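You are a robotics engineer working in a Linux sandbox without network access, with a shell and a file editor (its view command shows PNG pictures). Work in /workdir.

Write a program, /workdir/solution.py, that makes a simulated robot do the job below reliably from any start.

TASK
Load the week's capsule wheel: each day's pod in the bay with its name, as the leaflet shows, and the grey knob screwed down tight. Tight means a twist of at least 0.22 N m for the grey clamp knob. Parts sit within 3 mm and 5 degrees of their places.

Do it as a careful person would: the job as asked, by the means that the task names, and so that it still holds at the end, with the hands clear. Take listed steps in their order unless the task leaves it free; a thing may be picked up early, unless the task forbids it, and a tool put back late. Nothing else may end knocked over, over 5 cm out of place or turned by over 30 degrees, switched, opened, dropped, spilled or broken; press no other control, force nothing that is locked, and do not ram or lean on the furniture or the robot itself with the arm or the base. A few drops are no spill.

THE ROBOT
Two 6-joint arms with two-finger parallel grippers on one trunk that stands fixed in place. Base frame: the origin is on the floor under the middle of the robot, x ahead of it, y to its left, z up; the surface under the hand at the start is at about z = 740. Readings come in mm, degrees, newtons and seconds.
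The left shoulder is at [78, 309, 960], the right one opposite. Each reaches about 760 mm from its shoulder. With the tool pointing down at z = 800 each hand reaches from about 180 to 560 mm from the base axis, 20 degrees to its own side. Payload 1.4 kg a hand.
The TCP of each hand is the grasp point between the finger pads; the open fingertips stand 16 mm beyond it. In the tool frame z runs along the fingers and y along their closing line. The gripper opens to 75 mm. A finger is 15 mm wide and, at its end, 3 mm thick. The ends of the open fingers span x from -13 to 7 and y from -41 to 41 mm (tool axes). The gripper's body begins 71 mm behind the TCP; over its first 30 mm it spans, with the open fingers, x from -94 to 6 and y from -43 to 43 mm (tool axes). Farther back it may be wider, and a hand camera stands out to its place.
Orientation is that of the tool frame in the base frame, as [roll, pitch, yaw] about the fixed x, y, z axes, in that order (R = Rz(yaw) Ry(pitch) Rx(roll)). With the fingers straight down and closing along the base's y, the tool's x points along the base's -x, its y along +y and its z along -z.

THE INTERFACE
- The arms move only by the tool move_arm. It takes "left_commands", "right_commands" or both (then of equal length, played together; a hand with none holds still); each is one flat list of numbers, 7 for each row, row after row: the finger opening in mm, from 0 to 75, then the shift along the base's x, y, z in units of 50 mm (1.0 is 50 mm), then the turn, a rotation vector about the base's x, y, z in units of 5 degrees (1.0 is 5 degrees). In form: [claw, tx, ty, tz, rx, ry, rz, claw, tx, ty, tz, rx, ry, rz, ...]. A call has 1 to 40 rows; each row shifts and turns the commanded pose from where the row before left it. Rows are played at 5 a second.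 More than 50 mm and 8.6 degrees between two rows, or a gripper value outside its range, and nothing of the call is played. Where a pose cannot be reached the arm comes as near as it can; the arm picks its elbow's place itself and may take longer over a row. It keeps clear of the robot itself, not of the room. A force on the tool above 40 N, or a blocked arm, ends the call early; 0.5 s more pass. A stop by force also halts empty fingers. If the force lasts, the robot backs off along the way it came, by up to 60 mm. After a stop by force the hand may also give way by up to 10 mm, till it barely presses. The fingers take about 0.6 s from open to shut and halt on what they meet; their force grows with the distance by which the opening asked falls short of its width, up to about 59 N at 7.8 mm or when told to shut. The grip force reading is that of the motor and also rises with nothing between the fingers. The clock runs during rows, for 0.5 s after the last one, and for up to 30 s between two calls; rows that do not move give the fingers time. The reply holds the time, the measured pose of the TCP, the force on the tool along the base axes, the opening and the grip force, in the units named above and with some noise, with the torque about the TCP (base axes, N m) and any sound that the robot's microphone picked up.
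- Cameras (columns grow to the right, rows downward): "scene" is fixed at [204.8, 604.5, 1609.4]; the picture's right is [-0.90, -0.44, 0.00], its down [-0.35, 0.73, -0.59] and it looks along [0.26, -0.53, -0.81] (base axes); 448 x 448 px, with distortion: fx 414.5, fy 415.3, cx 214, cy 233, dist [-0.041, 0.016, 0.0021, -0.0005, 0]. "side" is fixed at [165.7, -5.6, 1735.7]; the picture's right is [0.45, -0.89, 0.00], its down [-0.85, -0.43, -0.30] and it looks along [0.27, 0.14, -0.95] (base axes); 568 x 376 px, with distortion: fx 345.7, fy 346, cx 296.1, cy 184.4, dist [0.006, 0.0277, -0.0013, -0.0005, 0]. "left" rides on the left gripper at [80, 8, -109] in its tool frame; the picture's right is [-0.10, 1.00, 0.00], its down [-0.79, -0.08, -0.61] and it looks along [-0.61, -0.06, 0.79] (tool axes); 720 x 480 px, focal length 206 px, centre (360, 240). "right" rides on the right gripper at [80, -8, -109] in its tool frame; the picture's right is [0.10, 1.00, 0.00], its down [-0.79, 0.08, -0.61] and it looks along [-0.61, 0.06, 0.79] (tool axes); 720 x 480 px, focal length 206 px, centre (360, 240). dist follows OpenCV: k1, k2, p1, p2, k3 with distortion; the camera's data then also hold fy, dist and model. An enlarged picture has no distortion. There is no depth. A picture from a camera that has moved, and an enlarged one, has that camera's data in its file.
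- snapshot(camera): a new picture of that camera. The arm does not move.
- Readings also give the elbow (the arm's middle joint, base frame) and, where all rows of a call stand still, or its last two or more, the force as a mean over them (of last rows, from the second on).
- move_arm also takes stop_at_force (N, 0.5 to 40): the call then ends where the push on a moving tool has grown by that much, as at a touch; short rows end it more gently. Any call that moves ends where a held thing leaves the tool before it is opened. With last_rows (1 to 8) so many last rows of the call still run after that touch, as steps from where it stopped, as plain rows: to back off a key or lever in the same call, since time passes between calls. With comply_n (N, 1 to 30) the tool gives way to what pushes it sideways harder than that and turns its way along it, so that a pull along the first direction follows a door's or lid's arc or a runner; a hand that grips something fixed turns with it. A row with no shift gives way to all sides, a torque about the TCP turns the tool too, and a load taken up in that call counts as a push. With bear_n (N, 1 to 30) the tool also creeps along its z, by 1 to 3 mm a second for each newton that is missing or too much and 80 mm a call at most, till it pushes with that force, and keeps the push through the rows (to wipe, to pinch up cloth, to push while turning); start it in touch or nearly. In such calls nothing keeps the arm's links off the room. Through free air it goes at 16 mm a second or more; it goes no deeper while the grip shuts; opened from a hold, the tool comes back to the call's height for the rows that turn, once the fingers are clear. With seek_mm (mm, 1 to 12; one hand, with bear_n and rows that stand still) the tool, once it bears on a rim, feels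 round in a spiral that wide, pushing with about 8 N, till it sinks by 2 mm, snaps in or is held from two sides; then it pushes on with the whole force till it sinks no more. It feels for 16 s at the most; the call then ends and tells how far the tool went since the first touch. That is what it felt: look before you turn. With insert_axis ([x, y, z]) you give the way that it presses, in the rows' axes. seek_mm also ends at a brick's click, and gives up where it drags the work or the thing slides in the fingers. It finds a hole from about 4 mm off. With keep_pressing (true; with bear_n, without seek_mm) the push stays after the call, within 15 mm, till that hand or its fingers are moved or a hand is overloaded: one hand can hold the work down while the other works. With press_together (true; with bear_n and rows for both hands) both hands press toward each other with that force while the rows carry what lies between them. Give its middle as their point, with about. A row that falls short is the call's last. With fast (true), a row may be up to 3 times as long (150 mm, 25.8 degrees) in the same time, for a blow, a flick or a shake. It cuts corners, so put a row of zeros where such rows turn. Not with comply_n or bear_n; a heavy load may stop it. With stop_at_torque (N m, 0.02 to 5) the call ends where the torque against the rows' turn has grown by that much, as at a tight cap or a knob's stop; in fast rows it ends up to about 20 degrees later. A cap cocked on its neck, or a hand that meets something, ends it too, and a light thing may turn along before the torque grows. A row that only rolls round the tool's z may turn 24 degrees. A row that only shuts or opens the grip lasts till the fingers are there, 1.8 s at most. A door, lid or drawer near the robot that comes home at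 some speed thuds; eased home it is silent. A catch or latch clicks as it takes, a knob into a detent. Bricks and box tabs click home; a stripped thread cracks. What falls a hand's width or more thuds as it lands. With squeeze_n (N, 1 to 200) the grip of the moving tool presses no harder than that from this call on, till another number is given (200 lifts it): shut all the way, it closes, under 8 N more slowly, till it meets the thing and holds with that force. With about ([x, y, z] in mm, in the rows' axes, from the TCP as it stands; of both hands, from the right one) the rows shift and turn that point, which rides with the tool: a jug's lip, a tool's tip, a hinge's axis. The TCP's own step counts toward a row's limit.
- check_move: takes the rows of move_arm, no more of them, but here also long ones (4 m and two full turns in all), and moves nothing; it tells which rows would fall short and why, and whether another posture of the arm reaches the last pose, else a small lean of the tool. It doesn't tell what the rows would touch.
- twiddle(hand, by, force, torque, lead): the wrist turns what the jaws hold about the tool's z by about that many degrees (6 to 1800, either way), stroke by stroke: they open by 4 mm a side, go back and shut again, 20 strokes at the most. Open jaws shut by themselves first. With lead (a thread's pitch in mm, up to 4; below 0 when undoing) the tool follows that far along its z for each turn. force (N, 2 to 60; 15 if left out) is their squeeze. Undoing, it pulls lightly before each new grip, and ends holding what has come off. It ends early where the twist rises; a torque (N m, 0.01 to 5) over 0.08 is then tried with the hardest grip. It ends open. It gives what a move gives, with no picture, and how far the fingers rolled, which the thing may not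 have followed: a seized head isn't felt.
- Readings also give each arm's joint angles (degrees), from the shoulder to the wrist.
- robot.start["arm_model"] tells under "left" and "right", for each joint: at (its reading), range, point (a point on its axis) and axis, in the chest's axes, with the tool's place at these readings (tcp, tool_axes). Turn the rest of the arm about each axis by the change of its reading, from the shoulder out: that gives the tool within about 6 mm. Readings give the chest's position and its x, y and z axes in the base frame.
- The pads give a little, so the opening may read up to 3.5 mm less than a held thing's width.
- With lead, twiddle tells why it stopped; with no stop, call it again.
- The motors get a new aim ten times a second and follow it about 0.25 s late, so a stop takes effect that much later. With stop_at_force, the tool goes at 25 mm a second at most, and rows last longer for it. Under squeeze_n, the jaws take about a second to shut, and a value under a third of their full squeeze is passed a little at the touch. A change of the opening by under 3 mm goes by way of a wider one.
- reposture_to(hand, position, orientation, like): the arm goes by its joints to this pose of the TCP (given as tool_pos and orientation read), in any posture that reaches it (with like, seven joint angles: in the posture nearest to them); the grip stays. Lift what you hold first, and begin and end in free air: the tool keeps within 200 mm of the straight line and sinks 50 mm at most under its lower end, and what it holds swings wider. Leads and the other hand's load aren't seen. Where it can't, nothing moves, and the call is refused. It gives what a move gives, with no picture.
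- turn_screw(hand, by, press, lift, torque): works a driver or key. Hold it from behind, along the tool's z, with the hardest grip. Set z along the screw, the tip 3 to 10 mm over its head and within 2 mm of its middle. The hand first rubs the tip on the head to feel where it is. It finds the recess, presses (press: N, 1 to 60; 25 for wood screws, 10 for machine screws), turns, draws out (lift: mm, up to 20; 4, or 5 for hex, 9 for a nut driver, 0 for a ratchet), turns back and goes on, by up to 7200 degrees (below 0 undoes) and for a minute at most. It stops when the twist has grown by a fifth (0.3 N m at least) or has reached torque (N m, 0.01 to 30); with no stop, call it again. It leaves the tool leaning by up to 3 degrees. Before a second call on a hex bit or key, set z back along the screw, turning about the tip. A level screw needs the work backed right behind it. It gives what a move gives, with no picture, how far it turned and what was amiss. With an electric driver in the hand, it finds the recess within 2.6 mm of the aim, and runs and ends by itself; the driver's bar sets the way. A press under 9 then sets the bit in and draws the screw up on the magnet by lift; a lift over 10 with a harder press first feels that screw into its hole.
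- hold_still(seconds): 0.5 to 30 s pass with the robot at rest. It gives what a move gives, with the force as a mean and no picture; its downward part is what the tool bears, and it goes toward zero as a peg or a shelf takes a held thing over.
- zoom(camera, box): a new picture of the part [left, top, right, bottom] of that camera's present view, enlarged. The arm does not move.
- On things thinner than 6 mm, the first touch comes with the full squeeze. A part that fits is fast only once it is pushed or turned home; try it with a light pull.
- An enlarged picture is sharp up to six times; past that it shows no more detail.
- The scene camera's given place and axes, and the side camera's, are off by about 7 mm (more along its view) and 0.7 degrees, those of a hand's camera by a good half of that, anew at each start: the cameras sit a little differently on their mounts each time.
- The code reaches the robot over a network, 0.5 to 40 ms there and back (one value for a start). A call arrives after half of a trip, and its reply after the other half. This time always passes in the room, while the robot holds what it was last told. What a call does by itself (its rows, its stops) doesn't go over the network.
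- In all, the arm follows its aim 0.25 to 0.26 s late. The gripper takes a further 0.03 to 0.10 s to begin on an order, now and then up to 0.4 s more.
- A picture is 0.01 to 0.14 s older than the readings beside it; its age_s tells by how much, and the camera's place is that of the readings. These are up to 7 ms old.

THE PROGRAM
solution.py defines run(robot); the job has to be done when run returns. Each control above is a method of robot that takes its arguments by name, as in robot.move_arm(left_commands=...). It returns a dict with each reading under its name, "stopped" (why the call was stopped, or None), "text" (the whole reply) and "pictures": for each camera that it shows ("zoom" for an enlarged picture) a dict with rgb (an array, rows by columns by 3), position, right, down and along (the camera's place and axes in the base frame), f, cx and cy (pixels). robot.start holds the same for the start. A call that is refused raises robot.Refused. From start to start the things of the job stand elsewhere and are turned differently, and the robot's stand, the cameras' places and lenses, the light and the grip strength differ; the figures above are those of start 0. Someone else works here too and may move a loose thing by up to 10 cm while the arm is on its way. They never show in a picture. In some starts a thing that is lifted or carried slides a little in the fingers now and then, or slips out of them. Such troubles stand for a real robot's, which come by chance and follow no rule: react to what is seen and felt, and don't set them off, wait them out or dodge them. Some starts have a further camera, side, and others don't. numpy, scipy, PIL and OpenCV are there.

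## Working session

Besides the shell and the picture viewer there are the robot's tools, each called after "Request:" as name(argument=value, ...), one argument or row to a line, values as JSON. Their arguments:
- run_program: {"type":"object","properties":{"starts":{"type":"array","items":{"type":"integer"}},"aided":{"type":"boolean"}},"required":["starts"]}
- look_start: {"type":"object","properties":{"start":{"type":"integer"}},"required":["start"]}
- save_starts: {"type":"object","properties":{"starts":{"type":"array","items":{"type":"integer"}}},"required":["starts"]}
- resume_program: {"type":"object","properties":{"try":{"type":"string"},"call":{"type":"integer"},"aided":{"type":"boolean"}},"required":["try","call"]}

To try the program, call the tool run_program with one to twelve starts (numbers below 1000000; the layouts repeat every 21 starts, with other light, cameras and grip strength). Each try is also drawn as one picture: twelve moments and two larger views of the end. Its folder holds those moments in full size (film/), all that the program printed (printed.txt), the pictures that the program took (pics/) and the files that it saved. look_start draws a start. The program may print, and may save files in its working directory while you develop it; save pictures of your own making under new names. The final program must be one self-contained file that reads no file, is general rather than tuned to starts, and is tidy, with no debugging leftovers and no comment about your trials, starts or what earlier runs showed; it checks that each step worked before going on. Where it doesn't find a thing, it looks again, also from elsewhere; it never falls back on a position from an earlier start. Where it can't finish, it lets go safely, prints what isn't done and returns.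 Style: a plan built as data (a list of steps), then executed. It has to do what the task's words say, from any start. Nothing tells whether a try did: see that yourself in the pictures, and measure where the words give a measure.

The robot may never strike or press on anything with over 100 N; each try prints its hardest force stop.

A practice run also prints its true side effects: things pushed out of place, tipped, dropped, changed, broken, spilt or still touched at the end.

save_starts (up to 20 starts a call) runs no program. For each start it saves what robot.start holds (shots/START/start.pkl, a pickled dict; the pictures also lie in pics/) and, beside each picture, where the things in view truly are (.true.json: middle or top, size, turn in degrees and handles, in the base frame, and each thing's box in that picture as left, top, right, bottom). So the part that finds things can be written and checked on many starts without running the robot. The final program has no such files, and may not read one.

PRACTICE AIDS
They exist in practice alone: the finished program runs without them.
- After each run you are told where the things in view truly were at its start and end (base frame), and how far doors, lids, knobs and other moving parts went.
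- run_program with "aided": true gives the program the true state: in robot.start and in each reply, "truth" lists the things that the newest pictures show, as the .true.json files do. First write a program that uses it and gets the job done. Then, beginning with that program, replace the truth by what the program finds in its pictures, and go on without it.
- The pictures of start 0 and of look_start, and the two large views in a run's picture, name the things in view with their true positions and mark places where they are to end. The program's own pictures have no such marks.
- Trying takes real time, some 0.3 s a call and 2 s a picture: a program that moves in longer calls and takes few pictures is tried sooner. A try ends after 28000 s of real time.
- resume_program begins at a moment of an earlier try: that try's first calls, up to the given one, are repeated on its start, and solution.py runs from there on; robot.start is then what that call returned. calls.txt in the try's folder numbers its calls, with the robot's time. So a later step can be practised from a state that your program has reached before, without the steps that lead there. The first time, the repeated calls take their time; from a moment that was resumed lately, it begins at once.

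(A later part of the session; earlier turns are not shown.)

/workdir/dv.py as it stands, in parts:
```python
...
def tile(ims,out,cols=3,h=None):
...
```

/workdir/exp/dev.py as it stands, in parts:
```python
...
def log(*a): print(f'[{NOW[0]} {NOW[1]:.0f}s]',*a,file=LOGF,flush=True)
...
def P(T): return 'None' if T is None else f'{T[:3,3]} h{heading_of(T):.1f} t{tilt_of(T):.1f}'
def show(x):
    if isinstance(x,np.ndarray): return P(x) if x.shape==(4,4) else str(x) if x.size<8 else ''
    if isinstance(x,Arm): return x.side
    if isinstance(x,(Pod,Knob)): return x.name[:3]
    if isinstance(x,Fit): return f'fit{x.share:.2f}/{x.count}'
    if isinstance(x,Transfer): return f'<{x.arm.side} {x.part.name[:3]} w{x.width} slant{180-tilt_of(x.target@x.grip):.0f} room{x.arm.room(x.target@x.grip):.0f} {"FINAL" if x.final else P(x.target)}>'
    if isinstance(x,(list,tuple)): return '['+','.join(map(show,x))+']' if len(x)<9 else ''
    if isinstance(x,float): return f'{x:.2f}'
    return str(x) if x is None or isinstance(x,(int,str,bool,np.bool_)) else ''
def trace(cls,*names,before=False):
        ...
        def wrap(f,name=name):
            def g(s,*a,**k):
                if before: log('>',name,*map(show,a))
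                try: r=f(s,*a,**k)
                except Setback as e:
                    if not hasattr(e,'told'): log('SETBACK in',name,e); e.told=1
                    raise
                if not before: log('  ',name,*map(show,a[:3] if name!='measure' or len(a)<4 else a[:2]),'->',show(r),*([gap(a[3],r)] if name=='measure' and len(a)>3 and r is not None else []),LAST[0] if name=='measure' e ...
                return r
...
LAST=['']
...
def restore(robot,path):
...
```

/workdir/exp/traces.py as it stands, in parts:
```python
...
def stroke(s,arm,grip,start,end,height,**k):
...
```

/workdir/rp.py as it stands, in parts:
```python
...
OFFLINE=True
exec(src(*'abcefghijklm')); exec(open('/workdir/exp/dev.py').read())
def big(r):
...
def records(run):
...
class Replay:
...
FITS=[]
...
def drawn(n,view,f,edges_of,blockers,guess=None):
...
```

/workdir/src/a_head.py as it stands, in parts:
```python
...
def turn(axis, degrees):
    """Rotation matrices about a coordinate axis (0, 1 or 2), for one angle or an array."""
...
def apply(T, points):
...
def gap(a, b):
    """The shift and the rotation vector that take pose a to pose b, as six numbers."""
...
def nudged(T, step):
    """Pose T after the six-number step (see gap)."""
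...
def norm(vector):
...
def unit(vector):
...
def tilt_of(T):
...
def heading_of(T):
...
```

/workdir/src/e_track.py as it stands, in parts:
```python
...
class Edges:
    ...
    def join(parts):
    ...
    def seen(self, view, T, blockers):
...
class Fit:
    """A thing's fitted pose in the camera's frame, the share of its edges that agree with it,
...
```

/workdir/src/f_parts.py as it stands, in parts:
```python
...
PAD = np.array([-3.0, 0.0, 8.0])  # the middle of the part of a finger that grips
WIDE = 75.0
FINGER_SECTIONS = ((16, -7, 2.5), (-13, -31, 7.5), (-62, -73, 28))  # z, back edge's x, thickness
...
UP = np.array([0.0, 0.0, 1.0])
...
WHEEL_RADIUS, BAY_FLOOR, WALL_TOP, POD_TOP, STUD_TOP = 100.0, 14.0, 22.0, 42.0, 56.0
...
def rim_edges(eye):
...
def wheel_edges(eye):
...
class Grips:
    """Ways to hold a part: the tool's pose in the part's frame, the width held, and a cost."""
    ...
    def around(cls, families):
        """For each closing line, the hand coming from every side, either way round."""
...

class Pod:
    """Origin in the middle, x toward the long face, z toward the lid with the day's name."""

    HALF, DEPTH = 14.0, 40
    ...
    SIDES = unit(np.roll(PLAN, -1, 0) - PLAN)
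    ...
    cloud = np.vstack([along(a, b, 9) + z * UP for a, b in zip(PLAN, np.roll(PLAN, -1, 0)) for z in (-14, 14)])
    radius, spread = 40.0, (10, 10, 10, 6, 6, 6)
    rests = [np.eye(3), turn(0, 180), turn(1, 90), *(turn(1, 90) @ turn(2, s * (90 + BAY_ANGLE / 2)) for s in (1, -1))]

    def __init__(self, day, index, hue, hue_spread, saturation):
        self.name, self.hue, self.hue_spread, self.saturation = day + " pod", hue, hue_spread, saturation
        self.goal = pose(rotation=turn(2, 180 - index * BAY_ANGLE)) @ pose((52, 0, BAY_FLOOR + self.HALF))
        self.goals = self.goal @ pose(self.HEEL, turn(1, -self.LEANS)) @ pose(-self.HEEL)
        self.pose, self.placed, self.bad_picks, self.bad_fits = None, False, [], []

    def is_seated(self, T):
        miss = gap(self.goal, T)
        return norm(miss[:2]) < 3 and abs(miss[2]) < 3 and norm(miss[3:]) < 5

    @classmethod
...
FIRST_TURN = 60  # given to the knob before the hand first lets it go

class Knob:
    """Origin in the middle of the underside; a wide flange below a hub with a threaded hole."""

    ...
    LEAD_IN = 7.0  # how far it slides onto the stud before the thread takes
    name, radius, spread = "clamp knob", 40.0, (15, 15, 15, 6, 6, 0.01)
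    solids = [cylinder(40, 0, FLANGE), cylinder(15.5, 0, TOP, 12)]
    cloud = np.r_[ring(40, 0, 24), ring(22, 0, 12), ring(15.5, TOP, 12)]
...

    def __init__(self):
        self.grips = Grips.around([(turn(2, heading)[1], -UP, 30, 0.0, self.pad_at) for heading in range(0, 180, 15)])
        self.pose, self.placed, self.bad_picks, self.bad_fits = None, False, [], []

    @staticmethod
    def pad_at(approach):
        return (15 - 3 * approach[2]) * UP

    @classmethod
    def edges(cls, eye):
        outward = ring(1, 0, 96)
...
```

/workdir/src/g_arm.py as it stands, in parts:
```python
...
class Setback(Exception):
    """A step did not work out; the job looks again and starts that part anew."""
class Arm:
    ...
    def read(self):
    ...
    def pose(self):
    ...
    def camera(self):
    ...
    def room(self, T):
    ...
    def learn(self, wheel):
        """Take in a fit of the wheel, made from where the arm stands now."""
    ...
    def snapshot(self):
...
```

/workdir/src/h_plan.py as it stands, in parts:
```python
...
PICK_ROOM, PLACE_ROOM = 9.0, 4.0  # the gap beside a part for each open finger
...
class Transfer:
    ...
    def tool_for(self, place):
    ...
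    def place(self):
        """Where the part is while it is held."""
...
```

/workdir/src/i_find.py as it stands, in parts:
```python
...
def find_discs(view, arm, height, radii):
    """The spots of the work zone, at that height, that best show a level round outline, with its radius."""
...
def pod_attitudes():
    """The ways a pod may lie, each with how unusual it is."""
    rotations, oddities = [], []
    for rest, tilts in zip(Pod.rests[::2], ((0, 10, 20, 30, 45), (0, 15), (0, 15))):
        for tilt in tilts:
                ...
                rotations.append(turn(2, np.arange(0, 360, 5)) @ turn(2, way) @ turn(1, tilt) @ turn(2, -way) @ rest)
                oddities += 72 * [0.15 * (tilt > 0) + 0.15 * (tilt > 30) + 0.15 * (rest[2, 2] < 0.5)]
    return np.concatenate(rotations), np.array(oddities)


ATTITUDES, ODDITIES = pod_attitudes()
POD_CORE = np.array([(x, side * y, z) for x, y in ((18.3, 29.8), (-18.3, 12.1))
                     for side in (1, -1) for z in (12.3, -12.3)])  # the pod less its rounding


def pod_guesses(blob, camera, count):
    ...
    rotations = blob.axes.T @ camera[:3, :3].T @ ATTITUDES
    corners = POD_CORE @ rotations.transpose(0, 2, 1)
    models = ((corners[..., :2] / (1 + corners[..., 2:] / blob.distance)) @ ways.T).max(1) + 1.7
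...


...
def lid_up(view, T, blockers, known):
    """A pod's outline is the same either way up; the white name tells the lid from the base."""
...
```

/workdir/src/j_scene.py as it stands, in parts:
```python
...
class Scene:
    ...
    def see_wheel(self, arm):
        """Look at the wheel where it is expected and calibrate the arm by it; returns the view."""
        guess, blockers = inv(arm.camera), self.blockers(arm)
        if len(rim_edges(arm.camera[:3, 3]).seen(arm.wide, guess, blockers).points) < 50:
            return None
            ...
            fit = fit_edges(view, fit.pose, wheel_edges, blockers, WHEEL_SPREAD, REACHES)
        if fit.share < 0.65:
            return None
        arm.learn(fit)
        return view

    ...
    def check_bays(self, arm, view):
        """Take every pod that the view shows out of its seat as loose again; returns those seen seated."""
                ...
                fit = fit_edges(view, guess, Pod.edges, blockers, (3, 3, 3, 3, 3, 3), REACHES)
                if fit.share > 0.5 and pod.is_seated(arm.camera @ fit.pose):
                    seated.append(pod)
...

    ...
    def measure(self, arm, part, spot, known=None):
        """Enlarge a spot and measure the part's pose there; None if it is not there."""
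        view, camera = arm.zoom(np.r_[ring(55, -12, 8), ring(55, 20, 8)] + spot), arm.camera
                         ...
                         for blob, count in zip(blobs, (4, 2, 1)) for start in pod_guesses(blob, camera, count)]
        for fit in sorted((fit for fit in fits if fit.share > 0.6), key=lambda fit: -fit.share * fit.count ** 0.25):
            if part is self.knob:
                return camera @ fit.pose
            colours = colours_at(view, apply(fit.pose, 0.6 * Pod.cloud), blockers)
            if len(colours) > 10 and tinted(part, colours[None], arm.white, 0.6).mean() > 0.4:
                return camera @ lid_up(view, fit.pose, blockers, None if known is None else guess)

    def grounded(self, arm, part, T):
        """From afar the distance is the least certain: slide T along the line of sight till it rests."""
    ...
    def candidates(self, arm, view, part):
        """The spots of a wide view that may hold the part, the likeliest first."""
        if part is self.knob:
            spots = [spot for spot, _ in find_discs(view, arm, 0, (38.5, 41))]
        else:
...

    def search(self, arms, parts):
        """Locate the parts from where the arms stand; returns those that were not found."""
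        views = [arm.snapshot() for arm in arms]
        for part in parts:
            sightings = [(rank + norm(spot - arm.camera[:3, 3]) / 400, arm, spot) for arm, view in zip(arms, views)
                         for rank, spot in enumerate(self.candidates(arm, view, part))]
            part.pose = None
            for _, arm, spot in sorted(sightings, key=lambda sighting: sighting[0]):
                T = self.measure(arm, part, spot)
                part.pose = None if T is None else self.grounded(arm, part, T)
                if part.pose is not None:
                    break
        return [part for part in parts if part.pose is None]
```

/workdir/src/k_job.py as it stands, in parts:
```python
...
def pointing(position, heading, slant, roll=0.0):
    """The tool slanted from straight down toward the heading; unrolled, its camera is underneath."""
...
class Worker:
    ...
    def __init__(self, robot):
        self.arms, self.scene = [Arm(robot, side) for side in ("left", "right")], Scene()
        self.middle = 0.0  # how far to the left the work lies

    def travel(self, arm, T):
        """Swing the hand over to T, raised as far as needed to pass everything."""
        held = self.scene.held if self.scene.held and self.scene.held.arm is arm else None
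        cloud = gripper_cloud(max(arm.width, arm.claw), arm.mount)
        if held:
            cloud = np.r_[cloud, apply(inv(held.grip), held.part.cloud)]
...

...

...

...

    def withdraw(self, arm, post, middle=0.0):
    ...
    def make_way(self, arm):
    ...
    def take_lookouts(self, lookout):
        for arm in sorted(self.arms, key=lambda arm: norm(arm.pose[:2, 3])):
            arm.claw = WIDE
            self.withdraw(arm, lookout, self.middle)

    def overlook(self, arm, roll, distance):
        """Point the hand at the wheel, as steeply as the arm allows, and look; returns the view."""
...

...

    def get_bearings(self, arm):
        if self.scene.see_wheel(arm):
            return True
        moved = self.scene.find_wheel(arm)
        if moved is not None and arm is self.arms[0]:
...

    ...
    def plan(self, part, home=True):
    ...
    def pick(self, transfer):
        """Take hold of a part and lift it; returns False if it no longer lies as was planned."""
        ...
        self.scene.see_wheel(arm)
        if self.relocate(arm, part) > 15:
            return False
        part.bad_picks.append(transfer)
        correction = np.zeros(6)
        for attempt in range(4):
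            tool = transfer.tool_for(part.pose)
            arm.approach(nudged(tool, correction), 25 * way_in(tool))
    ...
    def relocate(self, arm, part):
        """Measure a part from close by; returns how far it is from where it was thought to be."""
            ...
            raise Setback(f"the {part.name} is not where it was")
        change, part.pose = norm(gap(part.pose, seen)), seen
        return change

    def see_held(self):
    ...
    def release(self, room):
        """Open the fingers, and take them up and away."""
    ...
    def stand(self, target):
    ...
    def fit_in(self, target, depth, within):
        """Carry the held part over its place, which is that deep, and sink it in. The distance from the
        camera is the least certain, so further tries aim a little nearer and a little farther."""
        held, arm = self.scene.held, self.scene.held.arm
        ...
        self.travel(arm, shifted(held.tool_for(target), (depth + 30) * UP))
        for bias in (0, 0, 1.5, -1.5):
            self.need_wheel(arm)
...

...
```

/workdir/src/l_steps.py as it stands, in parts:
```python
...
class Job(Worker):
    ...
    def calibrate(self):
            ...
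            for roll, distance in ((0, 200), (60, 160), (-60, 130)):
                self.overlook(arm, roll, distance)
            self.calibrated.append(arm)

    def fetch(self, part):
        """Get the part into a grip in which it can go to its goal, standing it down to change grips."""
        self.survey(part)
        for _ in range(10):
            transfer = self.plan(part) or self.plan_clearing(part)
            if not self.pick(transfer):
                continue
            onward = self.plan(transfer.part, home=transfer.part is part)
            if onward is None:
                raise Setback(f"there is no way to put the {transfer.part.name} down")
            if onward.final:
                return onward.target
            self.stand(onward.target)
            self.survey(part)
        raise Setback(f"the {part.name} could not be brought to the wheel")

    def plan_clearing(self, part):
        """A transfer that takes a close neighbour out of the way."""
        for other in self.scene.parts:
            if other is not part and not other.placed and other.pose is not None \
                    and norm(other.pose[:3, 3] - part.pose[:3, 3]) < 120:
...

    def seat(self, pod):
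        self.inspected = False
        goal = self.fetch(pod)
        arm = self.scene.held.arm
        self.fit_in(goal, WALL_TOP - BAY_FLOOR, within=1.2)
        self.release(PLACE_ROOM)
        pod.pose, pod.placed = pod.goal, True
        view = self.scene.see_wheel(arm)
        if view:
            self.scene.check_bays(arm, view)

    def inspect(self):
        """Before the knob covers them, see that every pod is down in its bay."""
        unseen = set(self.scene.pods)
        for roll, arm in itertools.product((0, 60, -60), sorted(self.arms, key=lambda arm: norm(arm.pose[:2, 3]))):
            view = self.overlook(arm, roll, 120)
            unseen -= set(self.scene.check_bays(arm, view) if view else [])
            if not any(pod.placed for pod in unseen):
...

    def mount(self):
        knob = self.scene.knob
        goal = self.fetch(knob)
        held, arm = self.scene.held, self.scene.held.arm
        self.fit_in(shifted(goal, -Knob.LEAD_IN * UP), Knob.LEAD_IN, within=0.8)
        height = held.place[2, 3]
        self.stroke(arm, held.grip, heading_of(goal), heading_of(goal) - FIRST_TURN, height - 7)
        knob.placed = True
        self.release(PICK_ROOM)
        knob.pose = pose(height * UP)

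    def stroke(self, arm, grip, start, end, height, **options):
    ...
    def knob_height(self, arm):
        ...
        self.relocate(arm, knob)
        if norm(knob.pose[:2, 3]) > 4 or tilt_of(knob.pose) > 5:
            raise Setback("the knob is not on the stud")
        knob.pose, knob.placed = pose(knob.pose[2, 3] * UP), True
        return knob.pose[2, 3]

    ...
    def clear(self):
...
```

```bash
cd /workdir; git status >/dev/null 2>&1 || { git init -q . ; printf '*\n!src/\n!src/*\n!exp/\n!exp/*\n!*.py\n!*.sh\n' > .gitignore; }; git add -A >/dev/null; git commit -qm "before survey changes" 2>&1 | head -2; cp -r src src_024
python - <<'EOF'
import re
def sub(f,a,b):
    s=open(f).read(); assert s.count(a)==1,(f,a,s.count(a)); open(f,'w').write(s.replace(a,b))
J='src/j_scene.py'; K='src/k_job.py'; L='src/l_steps.py'; F='src/f_parts.py'; I='src/i_find.py'; M='src/m_run.py'
sub(J,'''if len(rim_edges(arm.camera[:3, 3]).seen(arm.wide, guess, blockers).points) < 50:''','''if len(wheel_edges(arm.camera[:3, 3]).seen(arm.wide, guess, blockers).points) < 85:''')
sub(J,'''        if fit.share < 0.65:
            return None
        arm.learn(fit)''','''        turned = norm(gap(guess, fit.pose)[3:]) > 4
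        if fit.share < 0.65 or (turned and fit.count < 130):
            return None
        arm.learn(fit)''')
sub(J,'''                if fit.share > 0.5 and pod.is_seated(arm.camera @ fit.pose):''','''                if fit.share > 0.5 and pod.is_home(arm.camera @ fit.pose, arm.camera):''')
sub(J,'''measure the part's pose there; None if it is not there."""''','''fit the part there; returns the fit in the world, or None."""''')
sub(J,'''            if part is self.knob:
                return camera @ fit.pose
''','''            if part is self.knob:
                return Fit(camera @ fit.pose, fit.share, fit.count)
''')
sub(J,'''                return camera @ lid_up(view, fit.pose, blockers, None if known is None else guess)''',
'''                return Fit(camera @ lid_up(view, fit.pose, blockers, None if known is None else guess), fit.share, fit.count)''')
sub(J,'''            spots = [spot for spot, _ in find_discs(view, arm, 0, (38.5, 41))]''',
'''            spots = [spot + (1 - part.radius / radius) * (arm.camera[:3, 3] - spot)
                     for spot, radius in find_discs(view, arm, Knob.FLANGE, (38.5, 40, 43, 46))]''')
s=open(J).read(); i=s.index('    def search(self')
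open(J,'w').write(s[:i]+'''    def search(self, arms, parts):
        """Locate the parts from where the arms stand, and note how well each of them was seen."""
        views = [arm.snapshot() for arm in arms]
        for part in parts:
            sightings = [(rank + norm(spot - arm.camera[:3, 3]) / 400, arm, spot) for arm, view in zip(arms, views)
                         for rank, spot in enumerate(self.candidates(arm, view, part))]
            for _, arm, spot in sorted(sightings, key=lambda sighting: sighting[0]):
                if part.certainty >= 1:
                    break
                fit = self.measure(arm, part, spot)
                T = fit and self.grounded(arm, part, fit.pose)
                if T is not None and (certainty := min(fit.share / 0.83, fit.count / 85)) > part.certainty:
                    part.pose, part.certainty, part.placed = T, certainty, part.is_home(T, arm.camera)


''')
sub(F,'''class Pod:
    """Origin''','''class Part:
    """A loose thing: where it is, how well it was seen there (1 is well enough), and the grips that failed."""

    def __init__(self):
        self.pose, self.certainty, self.placed, self.bad_picks, self.bad_fits = None, 0.0, False, [], []


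def miss_seen(goal, T, camera):
    """How far T is from the goal, less what the camera may misjudge along its line of sight."""
    miss, sight = gap(goal, T), (T - camera)[:3, 3]
    miss[:3] -= np.clip(miss[:3] @ sight / (sight @ sight), -0.02, 0.02) * sight
    return miss


class Pod(Part):
    """Origin''')
sub(F,'''        self.name, self.hue, self.hue_spread''','''        super().__init__()
        self.name, self.hue, self.hue_spread''')
sub(F,'''        self.pose, self.placed, self.bad_picks, self.bad_fits = None, False, [], []

    def is_seated(self, T):
        miss = gap(self.goal, T)
        return norm(miss[:2]) < 3 and abs(miss[2]) < 3 and norm(miss[3:]) < 5
''','''
    def is_home(self, T, camera):
        miss = miss_seen(self.goal, T, camera)
        return norm(miss[:3]) < 3 and norm(miss[3:]) < 5
''')
sub(F,'class Knob:','class Knob(Part):')
sub(F,'''    def __init__(self):
        self.grips = Grips.around([(turn(2, heading)[1], -UP, 30, 0.0, self.pad_at) for heading in range(0, 180, 15)])
        self.pose, self.placed, self.bad_picks, self.bad_fits = None, False, [], []
''','''    def __init__(self):
        super().__init__()
        self.grips = Grips.around([(turn(2, heading)[1], -UP, 30, 0.0, self.pad_at) for heading in range(0, 180, 15)])

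    @classmethod
    def is_home(cls, T, camera):
        """Whether it is on the stud, anywhere from the start of the thread down."""
        height = np.clip(T[2, 3], POD_TOP - 1, STUD_TOP - cls.LEAD_IN)
        return norm(miss_seen(pose(height * UP), T, camera)[:3]) < 3 and tilt_of(T) < 5
''')
# lid-only hypotheses
sub(I,'''    """The ways a pod may lie, each with how unusual it is."""
    rotations, oddities = [], []
''','''    """The ways a pod may lie, each with the corners of its patch of colour and how unusual it is.
    In the first ones only the top shows its colour; the sides are in the shade."""
    core = np.array([(x, side * y, z) for x, y in ((18.3, 29.8), (-18.3, 12.1))
                     for side in (1, -1) for z in (12.3, -12.3)])  # the pod less its rounding
    rotations, corners, oddities = [turn(2, np.arange(0, 360, 5))], 72 * [core[::2].repeat(2, 0)], 72 * [0.1]
''')
sub(I,'''                oddities += 72 *''','''                corners += 72 * [core]
                oddities += 72 *''')
sub(I,'''    return np.concatenate(rotations), np.array(oddities)


ATTITUDES, ODDITIES = pod_attitudes()
POD_CORE = np.array([(x, side * y, z) for x, y in ((18.3, 29.8), (-18.3, 12.1))
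                     for side in (1, -1) for z in (12.3, -12.3)])  # the pod less its rounding
''','''    return np.concatenate(rotations), np.array(corners), np.array(oddities)


ATTITUDES, PATCH_CORNERS, ODDITIES = pod_attitudes()
''')
sub(I,'POD_CORE @ rotations','PATCH_CORNERS @ rotations')
# worker
sub(K,'''        self.middle = 0.0  # how far to the left the work lies
''','''        self.middle = 0.0  # how far to the left the work lies
        self.lookouts = collections.deque(self.LOOKOUTS)
''')
sub(K,'''            arm.claw = WIDE
            self.withdraw(arm, lookout, self.middle)
''','''            arm.claw = NARROW
            self.withdraw(arm, lookout, self.middle)
''')
sub(F,'WIDE = 75.0','WIDE, NARROW = 75.0, 10.0  # openings; narrow fingers hide less of the table')
s=open(K).read(); i=s.index('    def overlook(self'); j=s.index('    def get_bearings')
open(K,'w').write(s[:i]+'''    def nearest_first(self, spot):
        return sorted(self.arms, key=lambda arm: norm(apply(arm.base, arm.linkage.base) - spot))

    def overlook(self, arm, roll, distance, spot=20 * UP):
        """Point the hand at a spot, by default the wheel, as steeply as the arm allows; False if it can't."""
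        heading = np.degrees(np.arctan2(*(spot - apply(arm.base, arm.linkage.base))[1::-1]))
        for slant in range(20, 60, 5):
            T = pointing(spot, heading, slant, roll) @ pose(-distance * UP)
            if arm.room(T) > 6:
                self.make_way(arm)
                self.travel(arm, T)
                return True
        return False

    def survey(self, wanted):
        """Find the wheel and all loose parts anew. If the wanted one is not seen, look from
        elsewhere; if it is seen poorly, look from closer."""
        scene = self.scene
        for part in scene.parts:
            part.certainty = 0.0
        for lookout in self.lookouts:
            self.take_lookouts(lookout)
            arms = [arm for arm in self.arms if self.get_bearings(arm)]
            scene.search(arms, [part for part in scene.parts if not part.placed])
            if wanted.certainty:
                break
        else:
            raise Setback(f"the {wanted.name} is nowhere to be seen")
        for arm in self.nearest_first(wanted.pose[:3, 3]):
            if wanted.certainty < 1 and self.overlook(arm, 0, 130, wanted.pose[:3, 3]):
                scene.search([arm], [wanted])

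'''+s[j:])
sub(K,'''        if self.scene.see_wheel(arm):
            return True
''','''        view = self.scene.see_wheel(arm)
        if view:
            if not self.scene.knob.placed:
                self.scene.check_bays(arm, view)
            return True
''')
sub(K,'''        for attempt in range(4):
            tool = transfer.tool_for(part.pose)''','''        for attempt in range(5):
            tool = transfer.tool_for(part.pose)''')
sub(K,'''            self.relocate(arm, part)
            miss = gap(transfer.grip''','''            self.recheck(arm, part)
            miss = gap(transfer.grip''')
sub(K,'''        change, part.pose = norm(gap(part.pose, seen)), seen
        return change
''','''        change, part.pose = norm(gap(part.pose, seen.pose)), seen.pose
        return change

    def recheck(self, arm, part):
        """With the fingers round a part the camera may be level with it, and then misjudges its
        distance and its tilt; those are taken in only a little."""
        before = part.pose
        self.relocate(arm, part)
        change, sight = gap(before, part.pose), unit((before - arm.camera)[:3, 3])
        change[:3] += (2 * np.tanh(change[:3] @ sight / 4) - change[:3] @ sight) * sight
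        part.pose = nudged(before, change * (1, 1, 1, 0.2, 0.2, 0.7))
''')
sub(K,'''        camera is the least certain, so further tries aim a little nearer and a little farther."""''',
'''        camera is the least certain, and a part that touches skids away from the camera, so the aim
        is a little short, and varies from try to try."""''')
sub(K,'for bias in (0, 0, 1.5, -1.5):','for bias in (-0.5, -1.3, 0, 1, -2):')
sub(K,'''        held = self.scene.held
        if held and held.arm.width > 15:''','''        held = self.scene.held
        self.lookouts.rotate(-1)
        if held and held.arm.width > 15:''')
sub(L,'''                self.overlook(arm, roll, distance)
''','''                if self.overlook(arm, roll, distance):
                    self.scene.see_wheel(arm)
''')
s=open(L).read(); i=s.index('    def fetch(self'); j=s.index('    def plan_clearing')
open(L,'w').write(s[:i]+'''    def fetch(self, part):
        """Get the part into a grip in which it can go to its goal, standing it down to change
        grips. Returns that goal, or None if the part turns out to be there already."""
        self.survey(part)
        for _ in range(10):
            if part.placed:
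                return None
            transfer = self.plan(part) or self.plan_clearing(part)
            if not self.pick(transfer):
                continue
            onward = self.plan(transfer.part, home=transfer.part is part)
            if onward is None:
                raise Setback(f"there is no way to put the {transfer.part.name} down")
            if onward.final:
                return onward.target
            self.stand(onward.target)
            self.survey(part)
        raise Setback(f"the {part.name} could not be brought to the wheel")

'''+s[j:])
sub(L,'''        goal = self.fetch(pod)
''','''        goal = self.fetch(pod)
        if goal is None:
            return
''')
sub(L,'''        pod.pose, pod.placed = pod.goal, True
''','''        pod.pose, pod.placed, self.lookouts = pod.goal, True, collections.deque(self.LOOKOUTS)
''')
sub(L,'''            view = self.overlook(arm, roll, 120)
''','''            arm.claw = WIDE
            view = self.overlook(arm, roll, 120) and self.scene.see_wheel(arm)
''')
sub(L,'''        goal = self.fetch(knob)
''','''        goal = self.fetch(knob)
        if goal is None:
            return
''')
sub(L,'''        if norm(knob.pose[:2, 3]) > 4 or tilt_of(knob.pose) > 5:''','''        if not knob.is_home(knob.pose, arm.camera):''')
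EOF
grep -n "is_seated\|search(" src/*.py exp/*.py t*.py | head -20; ls t*.py
```

```text
bash: line 84: git: command not found
src/j_scene.py:123:    def search(self, arms, parts):
src/k_job.py:84:            scene.search(arms, [part for part in scene.parts if not part.placed])
src/k_job.py:91:                scene.search([arm], [wanted])
exp/s1.py:20:        print('missing',[p.name for p in sc.search(arms,sc.parts)],len(zooms))
t1.py
t10.py
t11.py
t12.py
t2.py
t3.py
t4.py
t5.py
t6.py
t7.py
t8.py
t9.py
t_far.py
t_fr.py
t_kin.py
t_plan.py
t_rep.py
tab.pybash: git: command not found
bash: git: command not found
```

```bash
cd /workdir; python - <<'EOF'
def sub(f,a,b):
    s=open(f).read(); assert s.count(a)==1,(f,a,s.count(a)); open(f,'w').write(s.replace(a,b))
J='src/j_scene.py'; K='src/k_job.py'; L='src/l_steps.py'; F='src/f_parts.py'
sub(L,'''            arm.claw = WIDE
            view = self.over''','''            view = self.over''')
sub(F,'''

def miss_seen(goal, T, camera):
    """How far T is from the goal, less what the camera may misjudge along its line of sight."""
    miss, sight = gap(goal, T), (T - camera)[:3, 3]
    miss[:3] -= np.clip(miss[:3] @ sight / (sight @ sight), -0.02, 0.02) * sight
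    return miss
''','''
    def is_home(self, T, camera):
        """Whether T is in its place, allowing for what the camera misjudges along its line of sight."""
        miss, sight = gap(self.home_near(T), T), (T - camera)[:3, 3]
        miss[:3] -= np.clip(miss[:3] @ sight / (sight @ sight), -0.02, 0.02) * sight
        return norm(miss[:3]) < 3 and norm(miss[3:]) < 5

    def settle(self, T):
        self.pose, self.placed = self.home_near(T), True
''')
sub(F,'''    def is_home(self, T, camera):
        miss = miss_seen(self.goal, T, camera)
        return norm(miss[:3]) < 3 and norm(miss[3:]) < 5
''','''    def home_near(self, T):
        return self.goal
''')
sub(F,'''    @classmethod
    def is_home(cls, T, camera):
        """Whether it is on the stud, anywhere from the start of the thread down."""
        height = np.clip(T[2, 3], POD_TOP - 1, STUD_TOP - cls.LEAD_IN)
        return norm(miss_seen(pose(height * UP), T, camera)[:3]) < 3 and tilt_of(T) < 5
''','''    def home_near(self, T):
        """On the stud, anywhere from the start of the thread down."""
        return pose(np.clip(T[2, 3], POD_TOP - 1.5, STUD_TOP - self.LEAD_IN + 1) * UP, turn(2, heading_of(T)))
''')
sub(J,'''                    part.pose, part.certainty, part.placed = T, certainty, part.is_home(T, arm.camera)
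''','''                    part.pose, part.certainty = T, certainty
                    if part.is_home(T, arm.camera):
                        part.settle(T)
''')
sub(J,'if part.certainty >= 1:','if part.certainty >= 1 or part.placed:')
sub(K,'if wanted.certainty < 1 and self.overlook','if wanted.certainty < 1 and not wanted.placed and self.overlook')
sub(L,'''        pod.pose, pod.placed, self.lookouts = pod.goal, True, collections.deque(self.LOOKOUTS)
''','''        pod.settle(goal)
        self.lookouts = collections.deque(self.LOOKOUTS)
''')
sub(L,'''        height = held.place[2, 3]
        self.stroke(arm, held.grip, heading_of(goal), heading_of(goal) - FIRST_TURN, height - 7)
        knob.placed = True
        self.release(PICK_ROOM)
        knob.pose = pose(height * UP)
''','''        self.stroke(arm, held.grip, heading_of(goal), heading_of(goal) - FIRST_TURN, held.place[2, 3] - 7)
        self.release(PICK_ROOM)
        knob.settle(knob.pose)
''')
sub(L,'''        knob.pose, knob.placed = pose(knob.pose[2, 3] * UP), True
''','''        knob.settle(knob.pose)
''')
s=open('exp/dev.py').read()
s=s.replace("if isinstance(x,Fit): return f'fit{x.share:.2f}/{x.count}'","if isinstance(x,Fit): return f'fit{x.share:.2f}/{x.count}'")
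s=s.replace("'->',show(r),*([gap(a[3],r)] if name=='measure' and len(a)>3 and r is not None else []),LAST[0] if name=='measure' else '')","'->',*([P(r.pose)] if isinstance(r,Fit) else []),show(r),*([gap(a[3],r.pose)] if name=='measure' and len(a)>3 and r is not None else []),LAST[0] if name=='measure' and r is None else '')")
open('exp/dev.py','w').write(s)
EOF
cat >> exp/traces.py <<'EOF'
trace(Job,'overlook',before=True)
_cb=Scene.check_bays
def check_bays(s,arm,view):
    was=[p for p in s.pods if p.placed]; r=_cb(s,arm,view)
    for p in was:
        if not p.placed: log('UNSEATED',p.name)
    return r
Scene.check_bays=check_bays
EOF
cat > t13.py <<'EOF'
from rp import *
import rp,re
out=[]
rp.log=lambda *a: out.append(' '.join(map(str,a)))
for runname in sys.argv[1:]:
    rec=records(runname)
    for m in re.finditer(r'\[(\d+) \d+s\] > (seat (\S+)|mount)',open(f'runs/{runname}/log.txt').read()):
        n=int(m[1]); R=Replay(rec)
        R.last=max(j for j in range(n+1) if rec[j][0] not in('zoom','snapshot')); R.i=n; R.hold_still=lambda seconds: rec[R.last][2]
        job=restore(R,f'runs/{runname}/state_{n}.pkl'); out.clear()
        job.take_lookouts(job.LOOKOUTS[0]); sc=job.scene
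        arms=[a for a in job.arms if job.get_bearings(a)]
        sc.search(arms,[p for p in sc.parts if not p.placed])
        print(runname[4:],n,[o for o in out if 'UNS' in o],[o.split('->')[1].count(',')+1 for o in out if 'check_bays' in o],' '.join(f'{p.name[:3]}:{p.certainty:.2f}/t{tilt_of(p.pose):.0f}' if p.certainty else p.name[:3]+':NONE' for p in sc.parts if not p.placed),sum('measure' in o for o in out))
EOF
python t13.py 024_start3 024_start9 024_start19 024_start8 2>&1 | grep -v made-up | cut -c1-200
```

```text
start3 20 [] [1, 1] Mon:1.20/t0 Tue:1.20/t16 Wed:1.15/t1 Thu:0.92/t4 Fri:1.19/t0 Sat:1.16/t0 Sun:1.19/t1 cla:1.06/t0 9
start3 60 [] [1, 1] Tue:1.20/t16 Wed:1.15/t1 Thu:0.93/t4 Fri:1.19/t0 Sat:1.17/t1 Sun:1.19/t1 cla:1.06/t0 8
start3 126 [] [2, 2] Wed:1.15/t1 Thu:0.91/t4 Fri:1.19/t0 Sat:1.17/t1 Sun:1.19/t1 cla:1.07/t0 7
start3 191 [] [2, 3] Thu:0.90/t4 Fri:1.19/t0 Sat:1.17/t1 Sun:1.19/t1 cla:1.11/t0 6
start3 227 [] [3, 4] Fri:1.19/t1 Sat:1.17/t0 Sun:1.19/t1 cla:1.08/t0 4
start3 266 [] [4, 5] Sat:1.17/t1 Sun:1.19/t1 cla:1.09/t0 3
start3 336 [] [4, 6] Sun:1.19/t1 cla:1.06/t0 2
start3 396 [] [4, 6] cla:1.08/t0 1
start9 20 [] [1, 1] Mon:1.13/t2 Tue:1.19/t1 Wed:1.20/t1 Thu:0.93/t0 Fri:1.19/t2 Sat:1.19/t1 Sun:1.19/t1 cla:1.05/t0 9
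start9 66 [] [1, 1] Tue:1.19/t1 Wed:1.20/t1 Thu:0.89/t1 Fri:1.18/t1 Sat:1.19/t1 Sun:1.18/t1 cla:1.04/t0 8
start9 106 [] [2, 2] Wed:1.20/t1 Thu:0.99/t0 Fri:1.18/t1 Sat:1.19/t1 Sun:1.18/t1 cla:1.05/t0 7
start9 124 [] [2, 2] Wed:1.20/t1 Thu:NONE Fri:1.18/t1 Sat:1.19/t1 Sun:1.18/t1 cla:1.04/t0 7
start9 192 [] [2, 3] Thu:1.02/t0 Fri:1.18/t1 Sat:1.13/t2 Sun:1.19/t1 cla:1.03/t0 5
start9 281 [] [3, 4] Fri:1.18/t2 Sat:1.13/t2 Sun:1.18/t1 cla:1.03/t0 4
start9 348 [] [4, 5] Sat:1.19/t1 Sun:1.18/t1 cla:1.05/t0 3
start9 392 [] [5, 5] Sun:1.18/t1 cla:1.05/t0 2
start9 454 [] [6, 6] cla:1.04/t0 1
start19 20 [] [1, 1] Mon:1.19/t0 Tue:1.17/t1 Wed:1.19/t0 Thu:1.17/t1 Fri:1.03/t2 Sat:1.17/t90 Sun:1.19/t0 cla:0.76/t3 15
start19 39 [] [1] Mon:1.20/t0 Tue:1.19/t1 Wed:0.94/t3 Thu:1.18/t1 Fri:1.18/t0 Sat:1.17/t90 Sun:1.20/t0 cla:0.81/t3 16
start19 112 [] [1, 1] Tue:1.18/t1 Wed:1.19/t0 Thu:1.16/t1 Fri:1.17/t0 Sat:1.17/t90 Sun:1.19/t1 cla:NONE 14
start19 148 [] [2, 2] Wed:1.19/t0 Thu:1.17/t1 Fri:1.18/t0 Sat:1.17/t90 Sun:1.19/t0 cla:0.73/t3 13
start19 244 [] [2, 3] Thu:1.18/t1 Fri:1.16/t1 Sat:1.18/t90 Sun:1.20/t0 cla:NONE 12
start19 282 [] [3, 3] Fri:1.16/t1 Sat:1.18/t90 Sun:1.20/t0 cla:0.78/t3 11
start19 319 [] [3, 4] Sat:1.18/t90 Sun:1.19/t0 cla:NONE 10
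start19 469 [] [4, 5] Sun:1.20/t0 cla:NONE 9
start19 530 [] [5, 5] cla:0.75/t3 8
start19 554 [] [5, 5] cla:1.19/t0 1
start8 20 [] [1, 1] Mon:1.20/t0 Tue:1.17/t14 Wed:0.49/t19 Thu:1.17/t0 Fri:1.17/t1 Sat:1.17/t0 Sun:1.18/t0 cla:1.05/t0 9
start8 89 [] [1, 1] Tue:1.18/t12 Wed:0.60/t37 Thu:1.18/t0 Fri:0.94/t3 Sat:1.16/t1 Sun:1.18/t0 cla:1.07/t0 10
start8 155 [] [2, 2] Wed:0.49/t134 Thu:1.17/t0 Fri:0.94/t3 Sat:0.80/t2 Sun:1.18/t0 cla:1.05/t0 9
start8 169 [] [2, 2] Wed:0.46/t132 Thu:1.18/t0 Fri:0.94/t3 Sat:1.17/t0 Sun:1.18/t0 cla:1.05/t0 8
start8 181 [] [2, 2] Wed:0.46/t132 Thu:1.18/t0 Fri:0.94/t3 Sat:1.17/t0 Sun:1.18/t0 cla:1.05/t0 8
start8 192 [] [2, 2] Wed:0.46/t131 Thu:1.18/t0 Fri:0.93/t3 Sat:1.17/t0 Sun:1.18/t0 cla:1.05/t0 8
start8 205 [] [2, 2] Wed:0.46/t132 Thu:1.18/t0 Fri:0.94/t3 Sat:1.17/t0 Sun:1.18/t0 cla:1.05/t0 8
start8 216 [] [2, 2] Wed:0.53/t10 Thu:1.18/t0 Fri:0.94/t1 Sat:1.17/t0 Sun:1.18/t0 cla:1.05/t0 8
start8 228 [] [2, 2] Wed:0.53/t10 Thu:1.18/t0 Fri:0.95/t1 Sat:1.17/t0 Sun:1.18/t0 cla:1.05/t0 8
```

```bash
cd /workdir; grep "measure.*cla" runs/024_start19/log.txt | cut -c1-130 | head -24; cat > t14.py <<'EOF'
from rp import *
import rp,re
runname,n=sys.argv[1],int(sys.argv[2]); rec=records(runname); R=Replay(rec)
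R.last=max(j for j in range(n+1) if rec[j][0] not in('zoom','snapshot')); R.i=n; R.hold_still=lambda seconds: rec[R.last][2]
job=restore(R,f'runs/{runname}/state_{n}.pkl')
job.take_lookouts(job.LOOKOUTS[0]); sc=job.scene
arms=[a for a in job.arms if job.get_bearings(a)]
FITS.clear()
sc.search(arms,[sc.knob])
best={}
for e in FITS:
    k=id(e[1])
    if k not in best or e[2].share>=best[k][2].share: best[k]=e
tile([drawn(*e) for e in best.values()],'v/a.png',3,400)
EOF
python t14.py 024_start19 112 | cut -c1-140
```

```text
[34 45s]    measure left cla [168.8 125.7   0. ] -> [168.2 127.3   0.9] h-0.0 t2.7 fit0.63/101
[55 61s]    measure left cla [168.8 125.7   0. ] -> [168.8 127.2   0.6] h-0.0 t2.9 fit0.68/109
[87 98s]    measure left cla [168.8 127.6   0. ] -> [168.3 127.2   0.8] h-0.0 t2.8 fit0.66/106
[125 140s]    measure left cla [166.9 125.7   0. ] -> [168.1 127.3   0.7] h-0.0 t2.5 fit0.69/110
[160 174s]    measure left cla [168.8 127.6   0. ] -> [167.7 127.4   0.9] h-0.0 t2.7 fit0.63/101
[191 203s]    measure right cla [-156.5  -84.6    0. ] -> None fit0.20/33
[192 203s]    measure left cla [166.9 125.7   0. ] -> [168.9 127.    0.2] h-0.0 t2.6 fit0.64/103
[219 231s]    measure left cla [166.9 125.7   0. ] -> [168.7 127.1   0.2] h-0.0 t2.1 fit0.68/109
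[255 271s]    measure right cla [-156.5  -84.6    0. ] -> None fit0.20/34
[256 271s]    measure left cla [168.8 125.7   0. ] -> [169.2 127.    0.1] h-0.0 t3.0 fit0.67/107
[292 312s]    measure right cla [-156.5  -84.6    0. ] -> None fit0.15/23
[293 312s]    measure left cla [168.8 125.7   0. ] -> [168.4 127.1   0.7] h-0.0 t2.7 fit0.66/106
[328 353s]    measure left cla [166.9 125.7   0. ] -> [167.7 127.2   1.2] h-0.0 t3.0 fit0.65/104
[352 420s]    measure left cla [168.8 125.7   0. ] -> [168.3 127.2   0.8] h-0.0 t2.7 fit0.65/104
[380 476s]    measure left cla [168.8 125.7   0. ] -> [168.8 127.    0.2] h-0.0 t2.6 fit0.69/111
[404 508s]    measure left cla [168.8 125.7   0. ] -> [168.3 127.1   1. ] h-0.0 t2.5 fit0.66/106
[477 589s]    measure left cla [168.8 125.7   0. ] -> [168.5 127.    0.3] h-0.0 t2.2 fit0.68/109
[503 620s]    measure left cla [168.8 127.6   0. ] -> [168.5 126.9   0.6] h-0.0 t2.5 fit0.66/106
[537 662s]    measure left cla [168.8 125.7   0. ] -> [167.8 127.2   1.4] h-0.0 t2.8 fit0.65/104
[540 670s]    measure left cla -> [170.3 126.   -0.9] h-0.0 t3.5 [ 2.5 -1.2 -2.3 -2.1 -0.6 -0.1] fit0.70/110
[543 673s]    measure left cla -> [168.8 128.3  -0.7] h-0.1 t0.4 [-1.5  2.3  0.2  1.1  3.7 -0. ] fit0.87/118
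[546 675s]    measure left cla -> [168.8 129.   36.8] h-0.1 t0.6 [ 1.2 -0.1  0.6 -0.6 -0.2  0. ] fit0.90/111
[550 690s]    measure left cla -> [-166.5  -89.    17.6] h-0.2 t0.2 [-0.4 -0.2  0.1  0.1 -0.1 -0. ] fit0.94/117
[561 704s]    measure right cla [-170.   -90.2    0. ] -> [-165.   -86.9  -13.3] h-0.0 t0.4 fit0.99/166
[113 136s]    trim [ 0.4 -0.6 -0.7  0.2 -0.  -0.1]
[113 136s]    travel left [-187.   202.7  288. ] h179.9 t153.0 -> None 
[114 140s]    trim [ 0.7  2.   1.4  0.4 -0.1 -0.1]
[114 140s]    travel right [-187.1 -189.8  289.1] h179.7 t152.5 -> None 
[115 0s]    learn left fit0.98/513 [ 0.6  0.8  0.   0.  -0.  -0. ]
[115 0s]    check_bays left  -> [Mon] 
[116 0s]    learn right fit0.98/523 [-1.7  2.3  0.1 -0.1 -0.   0.3]
[116 0s]    check_bays right  -> [Mon] 
[125 0s]    measure left cla [132.4 133.   27.9] -> None fit0.58/93
(made-up zoom)
[118 0s]    measure right cla [131.9 102.3  28. ] -> None fit0.48/74
[122 0s]    measure right cla [ -59.6 -227.8    4. ] -> None fit0.22/19
(made-up zoom)
[117 0s]    measure left cla [ -97.1 -196.9   48.8] -> None fit0.31/50
(made-up zoom)
[118 0s]    measure right cla [-104.2  176.8    4. ] -> None fit0.12/8
(made-up zoom)
[117 0s]    measure left cla [ -61.2 -187.2   -9.4] -> None fit0.25/10
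[120 0s]    measure right cla [-104.8 -179.6   48.9] -> None fit0.26/44
[119 0s]    measure left cla [-26.8 265.7  27.9] -> None fit0.11/19
[119 0s]    search [left,right] [cla] -> None 
```

View /workdir/v/a.png

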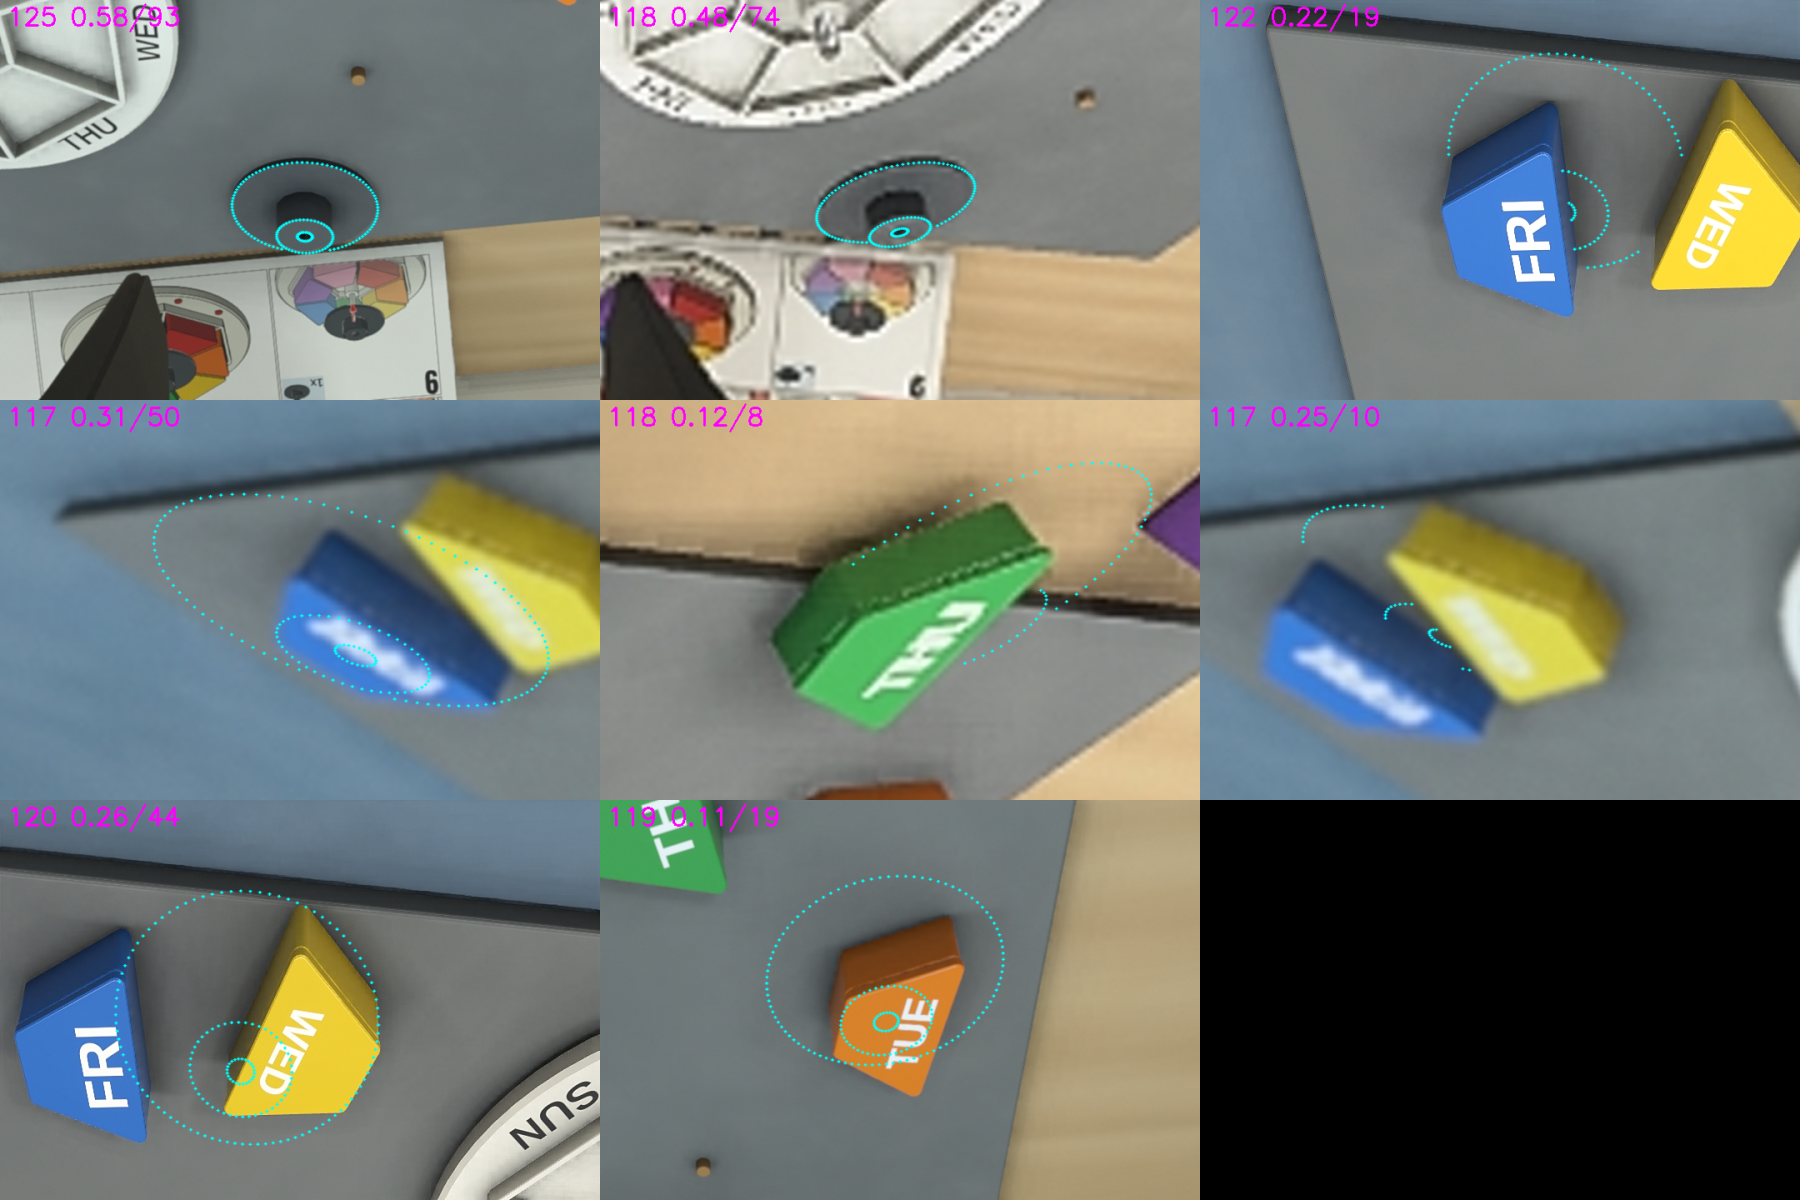

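```bash
cd /workdir; cat > ed.py <<'EOF'
def sub(f,a,b):
    s=open(f).read(); assert s.count(a)==1,(f,a,s.count(a)); open(f,'w').write(s.replace(a,b))
def cut(f,a,b,new):
    s=open(f).read(); i=s.index(a); j=s.index(b,i) if b else len(s); open(f,'w').write(s[:i]+new+s[j:])
A='src/g_arm.py'; H='src/h_plan.py'; J='src/j_scene.py'; K='src/k_job.py'; L='src/l_steps.py'; F='src/f_parts.py'; I='src/i_find.py'; M='src/m_run.py'; E='src/e_track.py'
EOF
python - <<'EOF'
from ed import *
sub(J,'''            spots = [spot + (1 - part.radius / radius) * (arm.camera[:3, 3] - spot)
                     for spot, radius in find_discs(view, arm, Knob.FLANGE, (38.5, 40, 43, 46))]''',
'''            spots = [spot + (norm(spot[:2]) < WHEEL_RADIUS) * (1 - part.radius / radius) * (arm.camera[:3, 3] - spot)
                     for spot, radius in find_discs(view, arm, 0, (38.5, 41, 44, 47))]''')
sub(J,'if fit.share > 0.6), key','if fit.share > part.least_share), key')
sub(F,'radius, spread = 40.0, (10, 10, 10, 6, 6, 6)','radius, spread, least_share = 40.0, (10, 10, 10, 6, 6, 6), 0.6')
sub(F,'''name, radius, spread = "clamp knob", 40.0, (15, 15, 15, 6, 6, 0.01)''','''name, radius, spread = "clamp knob", 40.0, (15, 15, 15, 6, 6, 0.01)
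    least_share = 0.45  # of its edges: it is as grey as the board''')
EOF
python t13.py 024_start19 2>&1 | grep -v made-up | cut -c1-200; ./build.sh
```

```text
start19 20 [] [1, 1] Mon:1.19/t0 Tue:1.17/t1 Wed:1.19/t0 Thu:1.17/t1 Fri:1.03/t2 Sat:1.17/t90 Sun:1.19/t0 cla:0.76/t3 15
start19 39 [] [1] Mon:1.20/t0 Tue:1.19/t1 Wed:0.94/t3 Thu:1.18/t1 Fri:1.18/t0 Sat:1.17/t90 Sun:1.20/t0 cla:0.82/t3 16
start19 112 [] [1, 1] Tue:1.18/t1 Wed:1.19/t0 Thu:1.16/t1 Fri:1.17/t0 Sat:1.17/t90 Sun:1.19/t1 cla:0.83/t3 14
start19 148 [] [2, 2] Wed:1.19/t0 Thu:1.17/t1 Fri:1.18/t0 Sat:1.17/t90 Sun:1.19/t0 cla:0.76/t3 13
start19 244 [] [2, 3] Thu:1.18/t1 Fri:1.16/t1 Sat:1.18/t90 Sun:1.20/t0 cla:0.81/t3 12
start19 282 [] [3, 3] Fri:1.16/t1 Sat:1.18/t90 Sun:1.20/t0 cla:0.80/t3 11
start19 319 [] [3, 4] Sat:1.18/t90 Sun:1.19/t0 cla:0.78/t3 10
start19 469 [] [4, 5] Sun:1.20/t0 cla:0.82/t2 9
start19 530 [] [5, 5] cla:0.78/t3 8
start19 554 [] [5, 5] cla:1.19/t0 1
```

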